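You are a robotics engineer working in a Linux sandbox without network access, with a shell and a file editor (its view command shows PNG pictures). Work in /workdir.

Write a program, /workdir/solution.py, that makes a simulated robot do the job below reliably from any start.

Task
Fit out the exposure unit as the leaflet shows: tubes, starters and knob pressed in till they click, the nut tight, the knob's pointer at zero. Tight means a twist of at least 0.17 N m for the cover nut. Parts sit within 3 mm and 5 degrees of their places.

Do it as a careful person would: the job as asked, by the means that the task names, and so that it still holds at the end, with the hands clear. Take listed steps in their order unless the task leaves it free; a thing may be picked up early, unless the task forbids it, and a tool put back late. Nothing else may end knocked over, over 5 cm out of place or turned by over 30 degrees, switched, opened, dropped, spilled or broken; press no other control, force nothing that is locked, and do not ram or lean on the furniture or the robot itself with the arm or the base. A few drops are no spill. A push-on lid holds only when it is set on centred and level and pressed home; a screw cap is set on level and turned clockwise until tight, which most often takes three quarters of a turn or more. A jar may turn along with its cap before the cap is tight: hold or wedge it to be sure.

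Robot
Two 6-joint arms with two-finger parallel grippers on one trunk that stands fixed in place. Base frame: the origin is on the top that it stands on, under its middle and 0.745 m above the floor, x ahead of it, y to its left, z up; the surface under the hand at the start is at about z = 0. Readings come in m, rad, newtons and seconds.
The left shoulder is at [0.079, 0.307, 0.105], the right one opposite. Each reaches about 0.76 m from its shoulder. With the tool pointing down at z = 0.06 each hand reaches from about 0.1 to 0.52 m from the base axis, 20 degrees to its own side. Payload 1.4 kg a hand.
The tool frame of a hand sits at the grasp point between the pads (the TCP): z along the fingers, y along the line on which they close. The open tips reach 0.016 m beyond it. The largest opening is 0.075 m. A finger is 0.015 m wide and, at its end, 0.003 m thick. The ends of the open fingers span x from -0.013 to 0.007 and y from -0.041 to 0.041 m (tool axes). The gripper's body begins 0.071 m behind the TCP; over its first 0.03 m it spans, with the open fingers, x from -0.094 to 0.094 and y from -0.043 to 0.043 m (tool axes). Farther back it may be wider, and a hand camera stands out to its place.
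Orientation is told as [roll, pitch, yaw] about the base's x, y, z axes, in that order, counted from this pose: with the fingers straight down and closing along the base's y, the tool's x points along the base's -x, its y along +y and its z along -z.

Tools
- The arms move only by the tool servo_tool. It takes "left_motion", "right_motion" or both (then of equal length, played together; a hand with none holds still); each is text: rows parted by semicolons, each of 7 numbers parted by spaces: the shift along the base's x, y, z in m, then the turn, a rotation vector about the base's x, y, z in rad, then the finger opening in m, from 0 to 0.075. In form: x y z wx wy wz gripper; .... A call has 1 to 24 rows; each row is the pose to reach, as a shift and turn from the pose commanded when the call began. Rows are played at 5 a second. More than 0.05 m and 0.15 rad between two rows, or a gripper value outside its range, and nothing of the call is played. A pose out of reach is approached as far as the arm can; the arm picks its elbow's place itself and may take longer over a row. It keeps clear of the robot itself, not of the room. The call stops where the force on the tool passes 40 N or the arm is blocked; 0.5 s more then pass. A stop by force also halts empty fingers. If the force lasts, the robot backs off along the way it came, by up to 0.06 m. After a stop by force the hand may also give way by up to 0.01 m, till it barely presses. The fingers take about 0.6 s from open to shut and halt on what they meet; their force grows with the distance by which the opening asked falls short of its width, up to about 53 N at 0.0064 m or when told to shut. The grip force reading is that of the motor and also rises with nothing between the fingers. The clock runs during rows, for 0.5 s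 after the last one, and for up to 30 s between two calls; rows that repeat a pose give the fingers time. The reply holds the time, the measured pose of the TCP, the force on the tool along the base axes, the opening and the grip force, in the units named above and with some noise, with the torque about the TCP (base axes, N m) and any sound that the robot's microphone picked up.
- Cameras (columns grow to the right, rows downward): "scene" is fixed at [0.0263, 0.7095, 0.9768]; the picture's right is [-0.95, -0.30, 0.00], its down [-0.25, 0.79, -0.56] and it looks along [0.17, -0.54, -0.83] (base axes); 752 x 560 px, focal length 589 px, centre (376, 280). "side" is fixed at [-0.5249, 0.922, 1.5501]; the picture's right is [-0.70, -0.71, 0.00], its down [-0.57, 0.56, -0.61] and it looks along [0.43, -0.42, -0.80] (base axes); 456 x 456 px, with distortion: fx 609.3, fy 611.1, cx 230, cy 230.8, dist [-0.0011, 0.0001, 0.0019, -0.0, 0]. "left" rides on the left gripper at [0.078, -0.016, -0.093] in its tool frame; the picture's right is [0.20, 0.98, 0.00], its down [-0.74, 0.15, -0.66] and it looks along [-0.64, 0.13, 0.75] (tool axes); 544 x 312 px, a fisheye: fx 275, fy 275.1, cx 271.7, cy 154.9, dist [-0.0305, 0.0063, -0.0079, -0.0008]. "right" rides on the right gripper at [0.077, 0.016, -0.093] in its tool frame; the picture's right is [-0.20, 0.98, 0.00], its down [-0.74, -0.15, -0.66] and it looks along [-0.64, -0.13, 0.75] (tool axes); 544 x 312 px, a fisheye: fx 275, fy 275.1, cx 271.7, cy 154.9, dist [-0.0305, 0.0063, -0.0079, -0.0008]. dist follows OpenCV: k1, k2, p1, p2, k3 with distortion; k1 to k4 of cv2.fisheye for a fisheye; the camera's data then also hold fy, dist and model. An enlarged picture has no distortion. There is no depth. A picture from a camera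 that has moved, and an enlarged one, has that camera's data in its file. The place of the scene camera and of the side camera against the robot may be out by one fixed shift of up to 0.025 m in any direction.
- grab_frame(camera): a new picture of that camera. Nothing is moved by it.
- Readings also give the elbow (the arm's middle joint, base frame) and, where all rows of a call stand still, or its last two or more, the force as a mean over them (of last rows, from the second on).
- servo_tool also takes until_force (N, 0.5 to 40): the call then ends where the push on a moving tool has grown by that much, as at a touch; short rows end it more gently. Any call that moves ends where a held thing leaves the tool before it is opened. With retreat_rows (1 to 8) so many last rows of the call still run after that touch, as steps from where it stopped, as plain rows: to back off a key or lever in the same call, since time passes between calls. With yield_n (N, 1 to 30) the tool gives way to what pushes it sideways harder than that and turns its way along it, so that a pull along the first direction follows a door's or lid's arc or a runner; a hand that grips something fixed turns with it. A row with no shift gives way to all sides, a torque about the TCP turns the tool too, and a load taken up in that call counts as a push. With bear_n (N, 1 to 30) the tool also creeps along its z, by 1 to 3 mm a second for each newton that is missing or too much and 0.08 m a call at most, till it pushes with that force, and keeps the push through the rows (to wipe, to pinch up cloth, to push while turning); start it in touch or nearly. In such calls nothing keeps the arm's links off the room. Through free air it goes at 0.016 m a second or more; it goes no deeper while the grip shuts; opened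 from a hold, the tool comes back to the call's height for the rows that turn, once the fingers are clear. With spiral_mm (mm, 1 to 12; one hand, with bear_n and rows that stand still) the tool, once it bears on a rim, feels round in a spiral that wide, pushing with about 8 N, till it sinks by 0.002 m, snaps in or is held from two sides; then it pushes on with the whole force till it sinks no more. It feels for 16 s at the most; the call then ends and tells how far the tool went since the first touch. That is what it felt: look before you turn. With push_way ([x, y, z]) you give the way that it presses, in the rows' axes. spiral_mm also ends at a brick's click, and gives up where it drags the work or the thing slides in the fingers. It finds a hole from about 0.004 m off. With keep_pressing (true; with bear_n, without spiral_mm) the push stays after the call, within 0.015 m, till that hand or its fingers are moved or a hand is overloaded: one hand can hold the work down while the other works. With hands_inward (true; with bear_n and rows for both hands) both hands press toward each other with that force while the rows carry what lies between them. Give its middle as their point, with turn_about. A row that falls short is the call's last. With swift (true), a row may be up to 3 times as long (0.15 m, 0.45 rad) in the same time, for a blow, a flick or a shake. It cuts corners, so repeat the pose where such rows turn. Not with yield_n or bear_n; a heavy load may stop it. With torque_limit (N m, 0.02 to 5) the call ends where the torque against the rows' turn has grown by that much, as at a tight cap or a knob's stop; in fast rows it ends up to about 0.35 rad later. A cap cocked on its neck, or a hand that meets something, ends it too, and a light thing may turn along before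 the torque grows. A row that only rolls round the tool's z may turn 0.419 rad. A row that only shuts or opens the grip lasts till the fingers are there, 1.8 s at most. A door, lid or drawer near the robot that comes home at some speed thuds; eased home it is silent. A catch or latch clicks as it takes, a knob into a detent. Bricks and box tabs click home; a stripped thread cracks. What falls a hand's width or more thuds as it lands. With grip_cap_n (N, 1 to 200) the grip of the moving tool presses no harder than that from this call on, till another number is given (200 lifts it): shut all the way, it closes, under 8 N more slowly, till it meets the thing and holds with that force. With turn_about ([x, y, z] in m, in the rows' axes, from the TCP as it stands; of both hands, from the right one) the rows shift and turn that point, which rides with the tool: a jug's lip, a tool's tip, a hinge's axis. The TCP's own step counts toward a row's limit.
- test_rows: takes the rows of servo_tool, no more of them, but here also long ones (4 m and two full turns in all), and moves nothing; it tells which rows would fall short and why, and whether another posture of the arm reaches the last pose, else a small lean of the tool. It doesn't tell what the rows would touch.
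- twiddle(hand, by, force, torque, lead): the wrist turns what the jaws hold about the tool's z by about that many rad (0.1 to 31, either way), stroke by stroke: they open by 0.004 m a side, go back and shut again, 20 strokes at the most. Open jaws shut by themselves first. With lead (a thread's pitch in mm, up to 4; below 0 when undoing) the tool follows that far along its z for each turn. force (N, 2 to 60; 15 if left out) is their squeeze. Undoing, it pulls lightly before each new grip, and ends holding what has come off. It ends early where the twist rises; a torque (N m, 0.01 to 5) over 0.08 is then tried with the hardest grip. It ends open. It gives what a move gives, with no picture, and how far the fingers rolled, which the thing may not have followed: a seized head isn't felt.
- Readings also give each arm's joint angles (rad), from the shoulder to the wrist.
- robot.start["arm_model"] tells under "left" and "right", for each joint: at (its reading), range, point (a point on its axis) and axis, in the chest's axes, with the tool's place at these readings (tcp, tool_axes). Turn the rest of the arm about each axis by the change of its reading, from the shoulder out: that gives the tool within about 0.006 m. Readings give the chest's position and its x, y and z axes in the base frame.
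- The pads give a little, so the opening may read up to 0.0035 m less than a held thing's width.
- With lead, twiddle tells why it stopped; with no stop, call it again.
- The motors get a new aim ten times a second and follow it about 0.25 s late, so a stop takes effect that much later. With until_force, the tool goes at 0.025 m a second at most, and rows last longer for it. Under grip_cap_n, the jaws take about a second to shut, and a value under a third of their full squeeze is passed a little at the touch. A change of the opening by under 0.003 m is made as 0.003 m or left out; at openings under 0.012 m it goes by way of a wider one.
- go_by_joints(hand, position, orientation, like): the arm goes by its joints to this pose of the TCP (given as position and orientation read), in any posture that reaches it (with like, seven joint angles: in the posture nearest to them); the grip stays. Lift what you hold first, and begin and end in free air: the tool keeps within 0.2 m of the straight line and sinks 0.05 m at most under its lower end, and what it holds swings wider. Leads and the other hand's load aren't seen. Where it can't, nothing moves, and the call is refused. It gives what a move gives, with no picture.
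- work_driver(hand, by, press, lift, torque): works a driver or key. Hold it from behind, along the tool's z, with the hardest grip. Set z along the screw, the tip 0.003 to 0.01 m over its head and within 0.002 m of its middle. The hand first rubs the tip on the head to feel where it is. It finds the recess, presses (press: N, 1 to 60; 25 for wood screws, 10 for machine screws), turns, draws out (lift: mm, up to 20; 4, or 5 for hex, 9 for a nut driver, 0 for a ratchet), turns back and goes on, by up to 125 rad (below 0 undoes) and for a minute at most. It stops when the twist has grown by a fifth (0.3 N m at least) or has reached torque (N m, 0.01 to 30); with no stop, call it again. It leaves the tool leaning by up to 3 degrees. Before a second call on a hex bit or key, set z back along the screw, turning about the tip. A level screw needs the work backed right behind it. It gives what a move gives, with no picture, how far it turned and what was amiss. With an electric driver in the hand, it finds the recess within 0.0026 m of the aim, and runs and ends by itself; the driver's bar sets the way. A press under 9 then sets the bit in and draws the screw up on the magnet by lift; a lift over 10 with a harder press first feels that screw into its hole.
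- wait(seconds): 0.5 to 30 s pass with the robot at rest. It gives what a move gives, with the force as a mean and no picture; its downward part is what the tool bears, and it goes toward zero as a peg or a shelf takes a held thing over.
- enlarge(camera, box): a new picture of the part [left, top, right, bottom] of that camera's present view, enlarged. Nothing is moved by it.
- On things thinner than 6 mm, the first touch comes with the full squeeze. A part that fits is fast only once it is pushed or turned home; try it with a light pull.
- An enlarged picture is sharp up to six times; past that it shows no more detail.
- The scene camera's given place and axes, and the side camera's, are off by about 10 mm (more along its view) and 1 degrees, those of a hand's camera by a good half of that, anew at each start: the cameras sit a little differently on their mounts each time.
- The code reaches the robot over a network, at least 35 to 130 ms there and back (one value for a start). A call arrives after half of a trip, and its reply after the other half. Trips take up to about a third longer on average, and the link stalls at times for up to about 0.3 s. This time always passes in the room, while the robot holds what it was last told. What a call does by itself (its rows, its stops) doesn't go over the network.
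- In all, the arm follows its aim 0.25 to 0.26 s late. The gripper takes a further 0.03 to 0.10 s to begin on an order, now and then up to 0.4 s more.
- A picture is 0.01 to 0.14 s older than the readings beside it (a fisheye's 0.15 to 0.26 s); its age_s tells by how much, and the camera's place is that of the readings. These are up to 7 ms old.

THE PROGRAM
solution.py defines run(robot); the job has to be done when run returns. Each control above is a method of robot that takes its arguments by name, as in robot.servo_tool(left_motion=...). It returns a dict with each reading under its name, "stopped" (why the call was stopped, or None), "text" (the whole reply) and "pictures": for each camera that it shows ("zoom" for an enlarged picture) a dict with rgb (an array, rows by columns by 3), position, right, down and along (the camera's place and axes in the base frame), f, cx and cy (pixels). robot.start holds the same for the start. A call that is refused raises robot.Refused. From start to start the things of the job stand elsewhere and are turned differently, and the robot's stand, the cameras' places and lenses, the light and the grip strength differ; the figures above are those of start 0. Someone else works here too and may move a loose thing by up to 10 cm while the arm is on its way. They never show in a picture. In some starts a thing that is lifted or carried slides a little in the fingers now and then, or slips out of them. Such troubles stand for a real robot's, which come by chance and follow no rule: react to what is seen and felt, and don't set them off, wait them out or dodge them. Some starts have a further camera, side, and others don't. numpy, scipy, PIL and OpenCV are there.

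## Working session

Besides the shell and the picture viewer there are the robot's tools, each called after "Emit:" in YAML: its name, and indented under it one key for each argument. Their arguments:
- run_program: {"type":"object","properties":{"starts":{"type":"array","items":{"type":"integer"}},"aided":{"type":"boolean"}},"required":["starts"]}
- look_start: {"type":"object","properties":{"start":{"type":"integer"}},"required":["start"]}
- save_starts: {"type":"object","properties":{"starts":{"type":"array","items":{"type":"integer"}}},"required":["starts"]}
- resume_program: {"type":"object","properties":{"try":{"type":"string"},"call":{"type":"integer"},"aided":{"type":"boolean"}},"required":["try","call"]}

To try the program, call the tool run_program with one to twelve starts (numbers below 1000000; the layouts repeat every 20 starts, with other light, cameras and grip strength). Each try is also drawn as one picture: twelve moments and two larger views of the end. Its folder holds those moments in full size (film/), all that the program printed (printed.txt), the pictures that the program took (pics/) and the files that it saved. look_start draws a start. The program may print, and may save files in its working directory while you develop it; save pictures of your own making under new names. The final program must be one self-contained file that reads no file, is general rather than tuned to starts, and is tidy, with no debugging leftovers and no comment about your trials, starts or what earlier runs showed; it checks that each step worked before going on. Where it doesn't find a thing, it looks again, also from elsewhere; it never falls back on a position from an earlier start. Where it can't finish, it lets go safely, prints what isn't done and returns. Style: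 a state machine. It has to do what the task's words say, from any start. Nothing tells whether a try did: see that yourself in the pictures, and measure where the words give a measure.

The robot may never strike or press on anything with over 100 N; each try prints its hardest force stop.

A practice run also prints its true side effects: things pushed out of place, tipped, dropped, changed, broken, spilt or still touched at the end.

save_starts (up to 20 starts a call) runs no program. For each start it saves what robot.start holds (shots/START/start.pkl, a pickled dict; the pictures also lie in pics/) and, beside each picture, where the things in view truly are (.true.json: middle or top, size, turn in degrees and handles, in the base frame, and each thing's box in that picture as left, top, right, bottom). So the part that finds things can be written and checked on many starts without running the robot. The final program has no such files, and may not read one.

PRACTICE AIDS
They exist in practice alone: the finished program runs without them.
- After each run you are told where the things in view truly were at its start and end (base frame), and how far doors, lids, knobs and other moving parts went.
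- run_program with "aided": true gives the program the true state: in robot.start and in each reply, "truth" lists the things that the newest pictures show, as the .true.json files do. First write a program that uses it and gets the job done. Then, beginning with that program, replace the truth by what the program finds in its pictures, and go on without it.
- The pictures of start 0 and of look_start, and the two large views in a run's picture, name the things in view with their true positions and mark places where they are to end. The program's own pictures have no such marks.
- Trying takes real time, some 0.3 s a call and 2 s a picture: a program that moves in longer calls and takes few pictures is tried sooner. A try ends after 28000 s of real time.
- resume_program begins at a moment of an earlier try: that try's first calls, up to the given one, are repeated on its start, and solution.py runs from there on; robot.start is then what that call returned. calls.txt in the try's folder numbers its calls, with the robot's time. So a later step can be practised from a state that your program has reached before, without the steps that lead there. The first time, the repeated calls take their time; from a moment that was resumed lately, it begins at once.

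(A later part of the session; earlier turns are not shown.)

```bash
cd /workdir && cat src/c_models.py src/d_linkage.py
```

```text
# ---------------------------------------------------------------- the kit and the hand
# The world frame is the unit's: its origin is the unit's middle on the board's top, x points away from the robot.

TABLE = -0.009
FLOOR, RIM, LEDGE = 0.006, 0.055, 0.047
LAMP_BAY, TIMER_BAY = 0.041, -0.122
HOLDERS, SOCKETS = (-0.067, -0.029, 0.029, 0.067), (-0.069, -0.024, 0.024, 0.069)


def unit_shape():
    blocks = [box(-0.1, 0.1, -0.165, 0.165, 0, FLOOR, BLUE), box(-0.096, 0.096, -0.083, -0.079, FLOOR, RIM, BLUE),
              box(-0.096, 0.096, -0.079, -0.074, FLOOR, LEDGE, BLUE), box(-0.096, 0.096, 0.156, 0.161, FLOOR, LEDGE, BLUE)]
    for s in (-1, 1):
        blocks += [box(s * 0.096, s * 0.1, -0.165, 0.165, 0, RIM, BLUE), box(-0.1, 0.1, s * 0.161, s * 0.165, 0, RIM, BLUE),
                   box(s * 0.089, s * 0.096, -0.161, -0.083, FLOOR, LEDGE, BLUE)]
        mouth, end, back = LAMP_BAY + s * np.array([0.094, 0.1073, 0.112])
        for x in HOLDERS:
            blocks += [box(x - 0.012, x + 0.012, mouth, back, FLOOR, 0.0194, WHITE),
                       box(x - 0.012, x + 0.012, end, back, FLOOR, 0.0318, WHITE)]
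            blocks += [box(x + k * 0.0085, x + k * 0.012, mouth, back, FLOOR, 0.0318, WHITE) for k in (-1, 1)]
    rounds = [(0, TIMER_BAY, 0.003, 0, FLOOR, 0.066, STEEL)]
    for x in SOCKETS:
        rounds += [(x, TIMER_BAY, 0.0145, 0.0111, FLOOR, 0.016, WHITE), (x, TIMER_BAY, 0.0111, 0, FLOOR, 0.008, WHITE)]
    return Shape(blocks, rounds)


UNIT = unit_shape()

TIP, FRONT = 0.016, 0.006
FINGER = [(0, 0.0113, 0, 0.0029), (0.0243, 0.0325, 0.0004, 0.0066), (0.044, 0.0498, 0.0016, 0.013),
          (0.058, 0.07, 0.002, 0.019), (0.066, 0.098, 0.0025, 0.0235), (0.085, 0.098, 0.0025, 0.024)]
MOUNT = pose((0.0773, -0.016, -0.093), rot((-0.5995, -0.488, 1.3037)))


def hand_shape(opening, shown=0, slack=0.0):
    """The hand in the tool frame, grown by `slack`; the `shown` pieces nearest to the tips count as a model to fit.

    FINGER lists a finger's sections: height over the tip, width, inner face and outer face."""
    blocks = [box(-0.092, 0.012, -0.052, 0.052, -0.095, -0.066, HAND)]
    for side in (-1, 1):
        cuts = [(TIP - h + slack, (FRONT - width - slack, FRONT + h / 60 + slack, side * (opening / 2 + inner - slack),
                                   side * (opening / 2 + outer + slack))) for h, width, inner, outer in FINGER]
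        blocks += [wedge(*a, *b, BLACK if k < shown else HAND) for k, (a, b) in enumerate(zip(cuts, cuts[1:]))]
    return Shape(blocks)


def hand_points(opening):
    """Points on the underside of the hand in the tool frame: those of the fingers, and those of the body."""
    h = np.r_[np.arange(0, 0.03, 0.003), np.arange(0.03, 0.07, 0.005)]
    width, inner, outer = (np.interp(h, *np.array(FINGER)[:, [0, k]].T) for k in (1, 2, 3))
    lines = [(0, inner), (1, inner), (0, outer), (0.5, outer), (1, outer)]
    fingers = [np.c_[FRONT - back * width, side * (opening / 2 + y), TIP - h] for back, y in lines for side in (-1, 1)]
    rail = itertools.product((-0.092, -0.06, -0.025, 0.012), np.linspace(-0.052, 0.052, 9), [-0.068])
    camera = itertools.product((0.066, 0.08), (-0.03, -0.015, 0, 0.015, 0.03), [-0.076])
    behind = itertools.product([0.094], (-0.03, -0.015, 0, 0.015, 0.03), [-0.092])
    return np.vstack(fingers), np.array([*rail, *camera, *behind, (0.03, 0, -0.1), (0.05, 0, -0.095)])


def grips(points, closing, approach, tilts, depth):
    """Tool poses that pinch at the points, with the tips `depth` past them, tilted about the closing direction."""
    poses = []
    for point, y, tilt in itertools.product(points, (np.array(closing), -np.array(closing)), tilts):
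        z = rot(y * tilt * DEG) @ approach
        poses.append(pose(point + z * (depth - TIP), np.c_[np.cross(y, z), y, z]))
    return np.array(poses)


class Kind:
    """A kind of part: its model, where it can be gripped, and where and how it goes into the unit.

    turns: the motions that leave the part as it is. mark: the paint by which a small part is spotted.
    Heights over the seat: from `lift` it comes straight down, at `entry` it first meets the unit, under `home` it is
    in, and at `drop` it is let go. guides: the rims that it has to pass (height, direction, dip, leeway).
    A part without guides is a round fit: a peg, or else it has a bore that goes over a pin."""

    def __init__(self, name, shape, grips, turns, seats, lift, entry, home, drop=0.0, guides=(), peg=False, clicks=False,
                 lean=35, weight=0.2, mark=None):
        self.name, self.shape, self.turns, self.seats = name, shape, turns, seats
        self.lift, self.entry, self.home, self.drop = lift, entry, home, drop
        self.guides, self.peg, self.clicks, self.lean = guides, peg, clicks, lean * DEG
        self.weight, self.mark, self.round = weight, mark, len(turns) > 2
        self.radius = norm(shape.points, axis=1).max()
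        self.cloud = shape.points[np.unique(np.round(shape.points / min(self.radius / 4, 0.008)), axis=0, return_index=True)[1]]
        free = [(G, width) for width, poses in grips for G in poses
                if not shape.contains(apply(G, np.vstack(hand_points(width + 0.004))), 0.0005).any()]
        self.grips, self.widths = (np.array(column) for column in zip(*free))

    def nearest(self, T, other):
        """Of the poses that look just like T, the one nearest to the other."""
        T = min(T @ self.turns, key=lambda turned: norm(turned[:3, 2 * self.round:3] - other[:3, 2 * self.round:3]))
        return pose(T[:3, 3], turn_onto(other[:3, 2], T[:3, 2]) @ other[:3, :3]) if self.round else T

    def tidy(self, T):
        """The pose of a round part with its x axis upward, so that its grips come out level."""
        if not self.round or abs(T[2, 2]) > 0.999:
            return T
        y = unit(np.cross(T[:3, 2], EZ))
        return pose(T[:3, 3], np.c_[np.cross(y, T[:3, 2]), y, T[:3, 2]])

    def resting(self, R, x, y, level):
        """The pose with this attitude in which the part just touches the level."""
        return pose((x, y, level - (self.shape.points @ R[2]).min()), R)


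TILTS, STEEP = np.arange(-40, 41, 8), np.r_[-np.arange(46, 181, 7), np.arange(46, 181, 7)]
ALONG_Y, LYING = np.c_[EZ, EX, EY], np.c_[EZ, -EY, EX]


def round_grips(height):
    return np.vstack([grips([EZ * height], EY, -EZ, TILTS, 0.007), grips([EZ * height], EY, -EZ, STEEP, 0.005)])


REFLECTOR = Kind(
    "reflector",
    Shape([box(-0.0945, 0.0945, -0.0925, 0.0925, -0.012, -0.011, STEEL), box(-0.0018, 0.0018, -0.0925, 0.0925, -0.011, 0.0115, STEEL),
           *[box(s * 0.093, s * 0.0945, -0.0925, 0.0925, -0.011, -0.0003, STEEL) for s in (-1, 1)]]),
    [(0.0036, grips([(0, y, 0.003) for y in (-0.04, -0.02, 0, 0.02, 0.04)], EX, -EZ, TILTS, 0.009))], spins(2),
    [pose((0, LAMP_BAY, FLOOR + 0.012))], lift=0.07, entry=RIM - FLOOR, home=0.006, weight=1.8,
    guides=[(0.049, EX, 0.0065, 0.003), (0.026, EY, 0.0055, 0.003)])
TUBE = Kind(
    "tube",
    Shape(rounds=[(0, 0, 0.00785, 0, -0.098, 0.098, VIOLET), (0, 0, 0.00785, 0, -0.106, -0.098, STEEL), (0, 0, 0.00785, 0, 0.098, 0.106, STEEL)]),
    [(0.015, grips([EZ * z for z in (-0.048, 0, 0.048)], EY, -EX, TILTS, 0.007))],
    np.array([pose(R=rot(EX * flip) @ rot(EZ * roll)) for flip in (0, np.pi) for roll in (0, -0.15, 0.15)]),
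    [pose((x, LAMP_BAY, 0.0277), ALONG_Y) for x in HOLDERS], lift=0.04, entry=0.012, home=0.005, clicks=True,
    guides=[(0.012, EY, 0.0045, 0.005)])
STARTER = Kind(
    "starter",
    Shape(rounds=[(0, 0, 0.01065, 0, -0.017, 0.0027, WHITE), (0, 0, 0.01065, 0, 0.0027, 0.0096, GREEN), (0, 0, 0.01065, 0, 0.0096, 0.017, WHITE)]),
    [(0.021, round_grips(0.01)), (0.035, grips([EZ * 0], EZ, -EX, TILTS, 0.004))], spins(24),
    [pose((x, TIMER_BAY, 0.0255)) for x in SOCKETS], lift=0.045, entry=0.008, home=0.0045, peg=True, clicks=True, mark=GREEN)
COVER = Kind(
    "timer cover",
    Shape([box(-0.095, 0.095, -0.038, 0.038, -0.013, -0.005, BLACK), box(0.03, 0.08, -0.0043, 0.0043, -0.005, 0.013, BLACK)],
          [(-0.056, 0, 0.0027, 0, -0.005, 0.005, STEEL), (0, 0, 0.0033, 0, -0.005, -0.0049, STEEL)]),
    [(0.0086, grips([(x, 0, 0.005) for x in (0.038, 0.05)], EY, -EZ, TILTS, 0.007))], spins(1),
    [pose((0, TIMER_BAY, LEDGE + 0.013))], lift=0.035, entry=0.019, home=0.004, weight=1.2)
NUT = Kind(
    "nut",
    Shape(rounds=[(0, 0, 0.0118, 0.0033, -0.003, 0.008, BRASS), (0, 0, 0.0075, 0.0033, -0.008, -0.003, BRASS)]),
    [(0.024, round_grips(0.003)), (0.0164, grips([EZ * 0], EZ, -EX, TILTS, 0.004))], spins(24),
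    [pose((0, TIMER_BAY, RIM + 0.008))], lift=0.025, entry=0.011, home=0.008, drop=0.004, lean=25, mark=BRASS)
KNOB = Kind(
    "knob",
    Shape([box(0.002, 0.0135, -0.0014, 0.0014, 0.0087, 0.009, WHITE)], [(0, 0, 0.0148, 0, -0.009, 0.0087, RED)]),
    [(0.03, combine(spins(24), grips([EZ * 0.002], EY, -EZ, TILTS, 0.006)[:len(TILTS)]))], spins(1),
    [pose((-0.056, TIMER_BAY, RIM + 0.009))], lift=0.025, entry=0.01, home=0.006, clicks=True, mark=RED)
PANE = Kind(
    "pane",
    Shape([box(s * 0.083, s * 0.095, -0.119, 0.119, -0.009, 0.0087, BLACK) for s in (-1, 1)]
          + [box(-0.083, 0.083, s * 0.107, s * 0.119, -0.009, 0.0087, BLACK) for s in (-1, 1)]),
    [(0.012, combine(spins(2), grips([(*middle + along * np.cross(across, EZ)[:2], 0.003 + abs(tilt) * 7e-5)], across, -EZ, [tilt], 0.006)))
     for middle, across in (((0.089, 0), EX), ((0, 0.113), EY)) for along in (-0.03, 0, 0.03) for tilt in TILTS],
    spins(2), [pose((0, LAMP_BAY, LEDGE + 0.009))], lift=0.03, entry=0.008, home=0.0055, drop=0.004, lean=41, weight=2.0,
    guides=[(0.008, EX + EY, 0.003, 0.003)])
KINDS = (REFLECTOR, TUBE, STARTER, COVER, NUT, KNOB, PANE)

BOARD_EDGES = (-0.195, 0.375, -0.47, 0.47)
BOARD = Shape([box(*BOARD_EDGES, TABLE, 0, GROUND)])
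LEAFLET = Shape([box(0.17 + h / 2, 0.37, -0.215, 0.215, 0, h + 0.055, HAND) for h in (0, 0.055, 0.11, 0.165, 0.22)])
WALLS = Shape([box(0.39, 0.5, -0.9, 1, 0, 1, HAND), box(-0.7, 0.5, -0.9, -0.68, 0, 1, HAND)])
TUBE_REST = Shape([box(-0.18, -0.04, y0, y1, 0, top, BLACK) for y0, y1, top in ((0.255, 0.395, 0.004), (0.255, 0.265, 0.018), (0.385, 0.395, 0.018))])
CRADLE = 0.0113
STAND = Shape([box(0.02, 0.1, y - 0.1, y + 0.1, 0, 0.022, HAND) for y in (-0.3, 0.3)],
              [(0, 0, 0.05, 0, 0, 0.3, HAND), *[(0.06, y, 0.055, 0, 0, 0.16, HAND) for y in (-0.3, 0.3)]])
# ---------------------------------------------------------------- arm geometry

class Linkage:
    """Closed-form kinematics of an arm, for one set of joint angles or for many at once.

    The right arm is the mirror image of the left one. Poses are in the robot's base frame."""

    REACH, UPPER, FORE, WRIST, TOOL = 0.02, 0.264, np.array([-0.06, 0.245]), 0.074, np.array([0.044, 0, 0.1662])

    def __init__(self, model, chest, side):
        self.mirror = np.outer([1, side, 1, 1], [1, side, 1, 1])
        self.foot = (np.array([*model["point"][0][:2], model["point"][1][2]]) + chest) * (1, side, 1)
        self.low, self.high = np.array(model["range"])[[0, 1, 3, 4, 5, 6]].T
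        self.side = side

    def frames(self, q):
        """For a left arm: a point on each joint's axis, those axes, and the tool's pose."""
        yaw, shoulder, elbow, wrist, swing, roll = np.moveaxis(np.asarray(q, float)[..., None], -2, 0)
        out = np.cos(yaw) * EX - np.sin(yaw) * EY
        across = np.cross(EZ, out)

        def pitched(angle):
            return np.cos(angle) * out - np.sin(angle) * EZ, np.sin(angle) * out + np.cos(angle) * EZ

        fore, hand = pitched(shoulder + elbow), pitched(shoulder + elbow + wrist)
        p2 = self.foot + self.REACH * out
        p3 = p2 + self.UPPER * pitched(shoulder)[1]
        p4 = p3 + self.FORE[0] * fore[0] + self.FORE[1] * fore[1]
        p5 = p4 + self.WRIST * hand[1]
        z = np.sin(swing) * hand[1] - np.cos(swing) * across
        x = np.cos(roll) * hand[0] - np.sin(roll) * np.cross(z, hand[0])
        T = np.zeros(z.shape[:-1] + (4, 4))
        T[..., :3, :] = np.stack([x, np.cross(z, x), z, p5 + self.TOOL[0] * x + self.TOOL[2] * z], -1)
        T[..., 3, 3] = 1
        points = np.stack([self.foot + 0 * out, p2, p3, p4, p5, p5], -2)
        return points, np.stack([0 * out - EZ, across, across, across, -hand[0], -z], -2), T

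    def forward(self, q):
        return self.frames(q)[2] * self.mirror

    def joints(self, q):
        """The places of the joints and their axes."""
        points, axes, _ = self.frames(q)
        return points * (1, self.side, 1), axes * (self.side, 1, self.side)

    def inverse(self, T):
        """The joint angles for tool poses T; not a number where a pose is out of reach."""
        T = T * self.mirror
        x, z = T[..., :3, 0], T[..., :3, 2]
        w = T[..., :3, 3] - self.TOOL[0] * x - self.TOOL[2] * z - self.foot
        out = unit(w * (1, 1, 0))
        across = np.cross(EZ, out)
        swing = np.arccos(np.clip(-(z * across).sum(-1), -1, 1))
        pitch = np.arctan2(-(z * out).sum(-1), -z[..., 2]) + np.pi
        rest = np.cos(pitch)[..., None] * out - np.sin(pitch)[..., None] * EZ
        roll = np.arctan2(-(x * np.cross(z, rest)).sum(-1), (x * rest).sum(-1))
        r = (w * out).sum(-1) - self.REACH - self.WRIST * np.sin(pitch)
        h = w[..., 2] - self.WRIST * np.cos(pitch)
        fore = norm(self.FORE)
        cosine = (r * r + h * h - self.UPPER ** 2 - fore ** 2) / (2 * self.UPPER * fore)
        bend = np.arccos(np.where(np.abs(cosine) < 1, cosine, np.nan))
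        shoulder = np.arctan2(r, h) - np.arctan2(fore * np.sin(bend), self.UPPER + fore * np.cos(bend))
        elbow = bend - np.arctan2(*self.FORE)
        return np.stack([np.arctan2(-out[..., 1], out[..., 0]), shoulder, elbow, pitch - shoulder - elbow, swing, roll], -1)

    def room(self, q):
        """How far the joint angles are from their limits and from the stretched elbow."""
        low = np.maximum(self.low, (-2.0, -1.3, 0.55, -1.5, 0.5, -3))
        return np.nan_to_num(np.minimum(q - low, self.high - q).min(-1), nan=-9.0)

    def weight_torques(self, q, force, point, own=1):
        """The torque about each joint from the arm's own weight and from a vertical force at a point of the tool."""
        points, axes, T = self.frames(q)
        p2, p3, p4, p5 = (points[..., k, :] for k in (1, 2, 3, 4))
        masses = [(1, 1.0, (p2 + p3) / 2), (2, 0.9, (p3 + p4) / 2), (2, 0.45, p4), (3, 0.4, p5), (5, 0.9, p5 + 0.05 * T[..., :3, 2])]
        loads = [(last, -9.8 * kg * own * EZ, at) for last, kg, at in masses] + [(5, force, T[..., :3, :3] @ point + T[..., :3, 3])]
        return sum((axes * np.cross(at[..., None, :] - points, f)).sum(-1) * (np.arange(6) <= last) for last, f, at in loads)
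```

```bash
cd /workdir && cat src/e_arm.py src/f_plan.py
```

```text
# ---------------------------------------------------------------- the arms

WIDE = 0.075


class Trouble(Exception):
    """A step did not go as it should."""


class Arm:
    """An arm with its hand camera. It learns from pictures where the tool truly is, and works round the friction.

    A link's true angle is its reading, plus an offset, a sag under weight, a give under the motor's push and a
    local rest. A Kalman filter estimates these along with the arm's foot and the camera's mount."""

    BAND = np.array([0.0072, 0.018, 0.017, 0.015, 0.0145, 0.0135])
    RIPPLE = np.array([0.0012, 0.0025, 0.0025, 0.002, 0.0018, 0.002])
    STIFFNESS = np.array([80, 80, 80, 10, 10, 10])
    LOCAL = np.array([0.001, 0.001, 0.001, 0.0025, 0.002, 0.004])

    def __init__(self, robot, name):
        self.robot, self.name, self.side = robot, name, 1 if name == "left" else -1
        self.linkage = Linkage(robot.start["arm_model"][name], np.array(robot.start["chest position"]), self.side)
        self.base, self.mount = pose(), self.linkage.mirror * MOUNT @ np.diag([self.side, self.side, 1, 1])
        self.terms = np.array([np.zeros(6), (0, 0.001, 0.001, 0.013, 0.018, 0), (0.45, 0, 0, 0.12, 0.25, 0.05), np.zeros(6)])
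        doubt = [np.full(6, 0.035), (0, 0.001, 0.002, 0.01, 0.01, 0), (0.12, 0.03, 0.03, 0.1, 0.1, 0.1), self.LOCAL,
                 (0.02, 0.02, 0.006, 0.012, 0.012, 0.03), (0.0045, 0.0045, 0.0045, 0.01, 0.01, 0.01)]
        self.cov = np.diag(np.concatenate(doubt) ** 2)
        self.lens = View(robot.start["pictures"][name])
        self.read(robot.start)
        self.aim, self.opening, self.squeeze = self.q.copy(), WIDE, 200
        self.held, self.grip, self.taken, self.heard = None, None, None, []
        self.load, self.brace = np.zeros(6), np.zeros(6)
        self.parked = self.linkage.inverse(pose((0.24, 0.3 * self.side, 0.17), rot(-0.3 * EY) @ DOWN))
        self.parked[0] = -0.8 if name == "left" else 0

    # where the tool is

    def read(self, reply):
        R = Rotation.from_euler("xyz", reply[self.name + "_orientation"]).as_matrix() @ DOWN
        self.q = self.linkage.inverse(pose(reply[self.name + "_position"], R))
        self.width = reply[self.name + "_grip_width"]
        self.force, self.twist = np.array(reply[self.name + "_wrist_force"]), reply[self.name + "_wrist_torque"][2]

    def factors(self, q, lag):
        return np.ones(6), self.linkage.weight_torques(q, *self.load.reshape(2, 3)), -np.clip(lag, -1.5 * self.BAND, 1.5 * self.BAND), np.ones(6)

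    def bias(self, q, lag=0.0):
        return sum(term * factor for term, factor in zip(self.terms, self.factors(q, lag)))

    @property
    def links(self):
        return self.q + self.bias(self.q, self.aim - self.q)

    def tool_at(self, links):
        return self.base @ self.linkage.forward(links)

    def links_for(self, T):
        return self.linkage.inverse(inv(self.base) @ T)

    def room(self, links):
        return self.linkage.room(links - self.bias(links))

    @property
    def tool(self):
        return self.tool_at(self.links)

    def jacobian(self, point):
        places, axes = self.linkage.joints(self.links)
        axes = axes @ self.base[:3, :3].T
        return np.c_[np.cross(axes, point - apply(self.base, places)), axes].T

    # looking

    def photo(self, points=None):
        """A picture from the hand's camera: the whole view, or enlarged about some points."""
        self.lens.T = self.tool @ self.mount
        if points is None:
            view = View(self.robot.grab_frame(camera=self.name)["pictures"][self.name])
        else:
            uv = np.clip(self.lens.project(points), 0, self.lens.size)
            size = int(np.clip(np.ptp(uv, axis=0).max() + 30, 130, self.lens.size[1]))
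            corner = np.clip((uv.min(0) + uv.max(0) - size) / 2, 0, self.lens.size - size).astype(int)
            box = [int(value) for value in (*corner, *(corner + size))]
            view = View(self.robot.enlarge(camera=self.name, box=box)["pictures"]["zoom"])
        view.T, view.cover = self.lens.T, [(hand_shape(self.width, slack=0.001), self.tool)]
        return view

    def influence(self, point, carried):
        """How the filter's errors move the place at which something seems to be."""
        J, R = self.jacobian(point), np.kron(np.eye(2), self.tool[:3, :3])
        arm = [J * factor for factor in self.factors(self.q, self.aim - self.q)] + [lever(point - self.base[:3, 3])]
        return -np.c_[np.hstack(arm) * (not carried), lever(point - (self.tool @ self.mount)[:3, 3]) @ R]

    def doubt(self, T, cov, carried=False):
        """The covariance of the pose at which a thing will show, if its own is cov."""
        G = self.influence(T[:3, 3], carried)
        return cov + G @ self.cov @ G.T + 1e-12 * np.eye(6)

    def learn(self, view, T, cov, fit, carried=False):
        """Shares what a fit found out between the filter and the thing expected at T; gives the thing's pose."""
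        S, tool = self.doubt(T, cov, carried), self.tool
        gain = self.cov @ self.influence(T[:3, 3], carried).T @ inv(S)
        step, own = gain @ gap(fit.T, T), cov @ inv(S) @ gap(fit.T, T)
        self.cov = self.cov - gain @ (S - fit.cov) @ gain.T
        self.terms = self.terms + step[:24].reshape(4, 6)
        self.base, self.mount = moved(self.base, step[24:27], step[27:30]), moved(self.mount, step[30:33], step[33:])
        T, seen = moved(T, own[:3], own[3:]), inv(view.T) @ fit.T
        if carried:
            T = self.tool @ self.mount @ seen
        else:
            self.base = T @ inv(self.tool @ self.mount @ seen) @ self.base
        view.T = self.tool @ self.mount
        view.cover = [(shape, self.tool @ inv(tool) @ at) for shape, at in view.cover]
        return T

    def allow_for_drift(self):
        """Widens the doubt about the unit's place, as it may slide when it is touched."""
        self.cov[24:30, 24:30] += lever(self.base[:3, 3]) @ spread((0.001, 0.001, 0), (0, 0, 0.4)) @ lever(self.base[:3, 3]).T

    # moving

    def call(self, control, **arguments):
        before, reply = self.q, getattr(self.robot, control)(**arguments)
        self.read(reply)
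        self.heard += re.findall(r"snap|click|pop|thud|crack", reply["text"].partition("heard:")[2].partition("\n")[0])
        keep = np.ones(36)
        keep[18:24] = np.exp(-np.abs(self.q - before).sum() / 0.6)
        self.terms[3] *= keep[18]
        self.cov *= np.outer(keep, keep)
        self.cov[18:24, 18:24] += np.diag((1 - keep[18] ** 2) * self.LOCAL ** 2)
        return reply

    def bracing(self, aims):
        return -self.linkage.weight_torques(aims, *self.load.reshape(2, 3), own=0) / self.STIFFNESS

    def play(self, aims, rest=2, **options):
        """Commands these joint angles row by row, braced against the load; raises Trouble if the robot stops."""
        fade = np.r_[np.linspace(1, 0, len(aims) + 1)[1:], np.zeros(rest)]
        aims = np.array([*aims, *[aims[-1]] * rest])
        braces = self.bracing(aims) + fade[:, None] * (self.brace - self.bracing(self.aim))
        for part in np.split(np.arange(len(aims)), range(24, len(aims), 24)):
            start = self.linkage.forward(self.aim + self.brace)
            rows = [(*gap(T, start), self.opening) for T in self.linkage.forward(aims[part] + braces[part])]
            text = "; ".join(" ".join(f"{value:.5f}" for value in row) for row in rows)
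            reply = self.call("servo_tool", **{self.name + "_motion": text}, **options)
            self.aim, self.brace = aims[part[-1]].copy(), braces[part[-1]]
            if reply["stopped"]:
                self.aim, self.brace = self.q.copy(), np.zeros(6)
                raise Trouble(f"the {self.name} arm was stopped: {reply['stopped']}")
        return reply

    def bear(self, push=0.0):
        """Sets the load that the next rows brace against: the held part's weight, less a downward push (N) on it."""
        weight, point = (self.held.kind.weight, self.grip[:3, 3]) if self.held else (0.0, TIP * EZ)
        self.load = np.r_[(push - weight) * EZ, point * (1, self.side, 1)]

    def push(self, force):
        """Bears straight down with this force (N), on something that keeps the tool where it is."""
        before, flex = self.load[2], self.bias(self.q)
        self.bear(force)
        rows = 2 + int(abs(self.load[2] - before) / 3.5)
        return self.play(np.linspace(self.aim, self.aim + flex - self.bias(self.q), rows)[1:])

    def relax(self):
        """Takes all strain out of the joints."""
        self.play(self.paced([self.aim, self.q], 0.1))

    def paced(self, path, speed):
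        """The joint path cut into rows that move the tool at about this speed (m/s)."""
        path = np.array(path)
        fine = np.concatenate([np.linspace(a, b, 12)[1:] for a, b in zip(path, path[1:])])
        T = self.linkage.forward(np.vstack([path[:1], fine]))
        turns = Rotation.from_matrix(T[1:, :3, :3] @ np.swapaxes(T[:-1, :3, :3], 1, 2)).magnitude()
        effort = np.r_[0, np.cumsum(np.maximum(norm(np.diff(T[:, :3, 3], axis=0), axis=1), turns / 3)) + 1e-9]
        count = int(np.ceil(effort[-1] / (speed / 5)))
        steps = np.r_[0.5, np.ones(count - 1), 0.5, 0.25] if count > 1 else np.ones(1)
        marks = steps.cumsum() / steps.sum() * effort[-1]
        return np.stack([np.interp(marks, effort, column) for column in np.vstack([path[:1], fine]).T], 1)

    def follow(self, rows, free=True):
        """Takes the links through these angles, leading each joint by its friction."""
        at, aim, aims = self.links, self.aim.copy(), []
        way, run = np.where(np.abs(self.aim - self.q) > 0.6 * self.BAND, np.sign(self.aim - self.q), 0), np.zeros(6)
        for links in rows:
            go = np.abs(links - at) > 0.0012
            turn = go & (np.sign(links - at) != way)
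            way = np.where(go, np.sign(links - at), way)
            led = links - self.bias(links, way * self.BAND) + way * self.BAND
            run = np.where(turn, 0, run) + go * np.abs(links - at)
            onward = aim + (links - at) - (self.bias(links) - self.bias(at))
            aim = np.where(turn | (go & (run > 0.05)), led, np.where(go, onward, aim))
            at = np.where(go, links, at)
            aims.append(aim)
        reply = self.play(self.paced([self.aim, *aims], 0.2) if self.jumps(aims) else aims, rest=3)
        self.aim += 0.6 * free * (run > 0.025) * np.clip(self.q + way * self.BAND - self.aim, -0.008, 0.008)
        return reply

    def go(self, links, speed=0.17):
        return self.follow(self.paced([self.links, links], speed))

    def jumps(self, aims):
        T = self.linkage.forward(np.array([self.aim, *aims]))
        steps = np.array([gap(b, a) for a, b in zip(T, T[1:])])
        return max(norm(steps[:, :3], axis=1).max() / 0.047, norm(steps[:, 3:], axis=1).max() / 0.14) > 1

    def line(self, T):
        """The joint path on which the tool goes straight to T."""
        now = self.tool
        step = gap(T, now)
        path = self.links_for(np.array([moved(now, k * step[:3], k * step[3:]) for k in np.linspace(0, 1, 5)[1:]]))
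        if self.room(path).min() < min(0, self.room(self.links) - 0.01):
            raise Trouble(f"the {self.name} arm cannot reach there")
        return path

    def slide(self, T, speed=0.06, free=True):
        return self.follow(self.paced([self.links, *self.line(T)], speed), free)

    def grope(self, poses):
        """Goes slowly through poses that may lie a little inside what the held part touches."""
        path = [self.links, *self.links_for(np.array(poses))]
        if self.room(np.array(path[1:])).min() < -0.02:
            raise Trouble(f"the {self.name} arm cannot reach there")
        return self.follow(np.vstack([np.vstack([self.paced([a, b], 0.018), b]) for a, b in zip(path, path[1:])]), free=False)

    def home_in(self, T, point, tolerance, tries=8):
        """Nudges single joints until the tool is at T, within tolerances taken at the point; gives the worst share."""
        choices = np.array(list(itertools.product((False, True), repeat=6)))
        for attempt in range(tries + 1):
            error = lever(point - T[:3, 3]) @ gap(T, self.tool) / tolerance
            worst = max(norm(error[:2]), abs(error[2]), norm(error[3:5]), abs(error[5]))
            if worst < 1 or attempt == tries:
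                return worst
            J, lag = self.jacobian(point) / tolerance[:, None], self.aim - self.q
            steps = np.linalg.pinv(J * choices[:, None], 1e-6) @ error
            turning = steps * lag < 0.6 * self.BAND * np.abs(steps)
            scatter = choices * self.RIPPLE * np.where(turning, 1.0, 0.6)
            cost = ((steps @ J.T - error) ** 2).sum(1) + scatter ** 2 @ (J ** 2).sum(0)
            best = 1 + cost[1:].argmin()
            way = np.sign(steps[best])
            led = steps[best] + (0.85 * way * self.BAND - lag) * (1 + self.terms[2]) * turning[best]
            self.play(self.paced([self.aim, self.aim + led * choices[best]], 0.1))

    def set_fingers(self, opening, squeeze=200):
        cap = {} if squeeze == self.squeeze else {"grip_cap_n": squeeze}
        self.opening, self.squeeze = opening, squeeze
        return self.play([self.aim], rest=2, **cap)
# ---------------------------------------------------------------- planning

SPARE = 0.012
CHANCE = np.random.default_rng(2)


class Terrain:
    """Height maps of all that stands on the table, grown sideways by several margins."""

    CELL, CORNER, SIZE = 0.002, np.array([-0.7, -0.9]), (600, 950)
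    MARGINS = (0.002, 0.004, 0.008, 0.014, 0.024, 0.05)

    def __init__(self, pieces):
        top, self.maps, reached = np.full(self.SIZE, TABLE, np.float32), {}, 0
        for P in sorted(pieces, key=lambda P: P[:, 2].max()):
            corners = np.rint((P[:, :2] - self.CORNER) / self.CELL).astype(np.int32)
            cv2.fillConvexPoly(top, cv2.convexHull(corners[:, ::-1].copy()), float(P[:, 2].max()))
        for margin in (0, *self.MARGINS):
            ticks = np.arange(-round((margin - reached) / self.CELL), round((margin - reached) / self.CELL) + 1)
            top = cv2.dilate(top, (np.hypot(*np.meshgrid(ticks, ticks)) <= ticks[-1] + 0.45).astype(np.uint8))
            self.maps[margin], reached = top.ravel(), margin

    def cells(self, P):
        i, j = np.moveaxis(np.rint((P[..., :2] - self.CORNER) / self.CELL).astype(int), -1, 0)
        return np.clip(i, 0, self.SIZE[0] - 1) * self.SIZE[1] + np.clip(j, 0, self.SIZE[1] - 1)

    def headroom(self, P, margins):
        """For each margin, the least height of the points over the map grown by it."""
        cells = self.cells(P)
        return np.array([(P[..., 2] - self.maps[margin][cells]).min(-1) for margin in margins])

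    def clearance(self, P):
        """About how near the points come to anything, up to the widest margin."""
        return np.minimum(self.headroom(P, self.MARGINS).T, self.MARGINS).max(-1)


def arm_points(arm, links):
    """Points along the middle of the forearm and the wrist."""
    places = apply(arm.base, arm.linkage.joints(links)[0])
    return np.concatenate([np.linspace(places[..., k, :], places[..., k + 1, :], 5, axis=-2) for k in (2, 3)], -2)


def rate(arm, terrain, tools, opening, lift):
    """What it costs to work at each of the tool poses: infinite where it is out of reach or blocked."""
    links = arm.links_for(tools)
    room = np.minimum(arm.room(links), arm.room(arm.links_for(raised(tools, lift))))
    cost = np.where(room > 0.05, 3 * np.exp(-np.abs(room) / 0.12) + 1.2 * (1 + tools[:, 2, 2]), np.inf)
    usable, (fingers, body) = np.flatnonzero(np.isfinite(cost)), hand_points(opening)
    for k in np.array_split(usable, 1 + len(usable) // 3000):
        cost[k] += np.interp(terrain.clearance(apply_all(tools[k], body)), (0.004, 0.008, 0.014, 0.024), (4, 1.5, 0.5, 0), left=np.inf)
        cost[k] += np.where(terrain.clearance(arm_points(arm, links[k])) < 0.05, np.inf, 0)
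        k = k[np.isfinite(cost[k])]
        blocked = terrain.headroom(apply_all(tools[k], fingers), (0, 0.002, 0.004, 0.008)) < 0.001
        cost[k] += np.where(blocked[0], np.inf, (4, 1, 0.3) @ blocked[1:])
    return cost


def rate_grips(arm, terrain, kind, sites, lift):
    """The cost of each grip (columns) at each of the part's poses (rows)."""
    cost = np.zeros((len(sites), len(kind.grips)))
    for width in np.unique(kind.widths):
        chosen = kind.widths == width
        cost[:, chosen] = rate(arm, terrain, combine(sites, kind.grips[chosen]), width + SPARE, lift).reshape(len(sites), -1)
    return cost


def rest_sites(terrain, kind, count):
    """Poses in which the part can be put down on free ground, and what it costs to let go of it in each."""
    attitudes = [(LYING if kind is TUBE else np.eye(3), 0.0)]
    if kind in (STARTER, NUT):
        attitudes += [(LYING, 0.0), *[(rot(EY * lean * DEG), (lean / 12) ** 2) for lean in (7, 14, 20)]]
    samples = CHANCE.uniform((-0.3, -0.5, 0), (0.25, 0.45, 2 * np.pi), (5 * count, 3))
    chosen = CHANCE.integers(len(attitudes), size=len(samples))
    lying = np.array([kind.resting(R, 0, 0, 0) for R, _ in attitudes])[chosen]
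    sites = np.array([pose((x, y, 0), yaw=yaw) for x, y, yaw in samples]) @ lying
    around = terrain.maps[0][terrain.cells(sites[:, None, :2, 3] + 0.025 * spins(8)[:, :2, 0])]
    level = terrain.maps[0.004][terrain.cells(apply_all(sites, kind.cloud))].max(1)
    sites[:, 2, 3] += level
    uneven = around.min(1) < level
    crowded = terrain.headroom(apply_all(sites, kind.cloud), (0.008, 0.014, 0.024)) < -0.001
    free = (level <= 0) & ~crowded[0] & (~uneven | (kind.weight > 1))
    costs = np.array([cost for _, cost in attitudes])[chosen] + 0.5 * crowded.sum(0) + uneven
    return sites[free][:count], costs[free][:count]


class Move:
    """One pick and one place: which arm takes the part with which grip, and where it puts it."""

    REGRASP = 5.0

    def __init__(self, arms, terrains, kind, T, seats, whim=0.0):
        """Plans the first move of the cheapest way from the pose T to one of the seats; whim varies the grip."""
        starts, goals = T @ kind.turns, raised(combine(np.array(seats), kind.turns), kind.drop)
        leaning = np.arccos(np.clip(-(goals[0] @ kind.grips)[:, 2, 2], -1, 1)) > kind.lean
        off_centre = 12 * norm(kind.grips[:, :3, 3] * (1, 1, kind is TUBE), axis=1) * (kind.radius > 0.05)

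        def costs(sites, lift):
            return np.stack([rate_grips(arm, terrain, kind, sites, lift) for arm, terrain in zip(arms, terrains)], 1)

        taking = costs(starts, 0.05) + off_centre + whim * CHANCE.random((len(arms), len(kind.grips)))
        sites, putting = goals, costs(goals, kind.lift) + np.where(leaning, np.inf, 0)
        if (taking.min(0) + putting.min(0)).min() > self.REGRASP + 1:
            rests, release = rest_sites(terrains[0], kind, 150000 // len(kind.grips))
            release += 2 * norm(rests[:, :3, 3] - T[:3, 3], axis=1)
            there = costs(rests, 0.05)
            for _ in range(2):
                onward = (there + putting.min(0)).min((1, 2)) + release + self.REGRASP
                putting = np.vstack([putting[:len(goals)], there + onward[:, None, None]])
            sites = np.vstack([goals, rests])
        total = taking.min(0) + putting.min(0)
        a, g = np.unravel_index(total.argmin(), total.shape)
        self.cost, self.arm, self.width, site = total[a, g], arms[a], kind.widths[g], putting[:, a, g].argmin()
        self.start, self.grip, self.end = starts[taking[:, a, g].argmin()], kind.grips[g], sites[site]
        self.seat = seats[site // len(kind.turns)] if site < len(goals) else None


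def lifted(arm, links, height):
    """The joint angles with the tool that much higher, leaning outward as far as the arm needs."""
    T, across = raised(arm.tool_at(links), height), arm.linkage.joints(links)[1][1] @ arm.base[:3, :3].T
    options = arm.links_for(np.array([moved(T, turn=-lean * DEG * across) for lean in (0, 8, 16, 24, 32, 40)]))
    return options[np.argmax(arm.room(options) > 0.05)]


def route(arm, terrain, goal):
    """The joint angles by way of which the arm gets to the goal, low and with the hand and its load clear of all."""
    if not arm.room(goal) > -0.02:
        raise Trouble(f"the {arm.name} arm cannot reach there")
    fingers, body = hand_points(arm.width)
    cloud = np.vstack([fingers[::3], body, *([apply(arm.grip, arm.held.kind.cloud)] if arm.held else [])])

    def leg(a, b, upright=False):
        """The cost of going from a to b; straight up from a, it only has to get no nearer to things than it is."""
        links = np.linspace(a, b, 2 + int(np.abs(b - a).sum() / 0.05))
        P = apply_all(arm.tool_at(links), cloud)
        clear = np.minimum(terrain.clearance(P), terrain.clearance(arm_points(arm, links)) - 0.026)
        worst = clear.min() + upright * max(0.024 - clear[0], 0)
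        length = norm(np.diff(P, axis=0), axis=2).mean(1).sum()
        risk = np.interp(worst, (0.0039, 0.008, 0.014, 0.024), (4, 0.8, 0.2, 0), left=np.inf)
        return (length + 0.05) * (1 + 3 * P[..., 2].mean() * bool(arm.held)) + risk

    def rises(links):
        steps = [lifted(arm, links, height) for height in (0.015, 0.03, 0.05, 0.08, 0.12)]
        return [(0.0, [links]), *[(leg(links, up, True), [links, up]) for up in steps if arm.room(up) >= 0]]

    starts, ends = rises(arm.links), rises(goal)
    ways = [(c + leg(a[-1], b[-1]) + d, a + b[::-1]) for (c, a), (d, b) in itertools.product(starts, ends)]
    direct = norm(gap(arm.tool_at(goal), arm.tool)[:3]) + 0.1 * np.abs(goal - arm.links).sum()
    for count in (60, 200) if min(cost for cost, _ in ways) > 2 * direct + 0.3 else ():
        between = arm.tool_at(arm.links + CHANCE.uniform(0.1, 0.9, (6 * count, 1)) * (goal - arm.links))
        nudges = CHANCE.normal((0, 0, 0.04, 0, 0, 0), (0.06, 0.06, 0.03, 0.1, 0.1, 0.25), (6 * count, 6))
        vias = arm.links_for(np.array([moved(T, nudge[:3], nudge[3:]) for T, nudge in zip(between, nudges)]))
        vias = vias[arm.room(vias) > 0.03]
        for via in vias[terrain.clearance(apply_all(arm.tool_at(vias), cloud)) > 0.013][:count]:
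            (c, a), (d, b) = (min(((cost + leg(way[-1], via), way) for cost, way in side), key=lambda entry: entry[0])
                              for side in (starts, ends))
            ways.append((c + d, a + [via] + b[::-1]))
        if min(cost for cost, _ in ways) < 3:
            break
    cost, way = min(ways, key=lambda entry: entry[0])
    if not np.isfinite(cost):
        raise Trouble(f"the {arm.name} arm has no free way")
    return way[1:]
```

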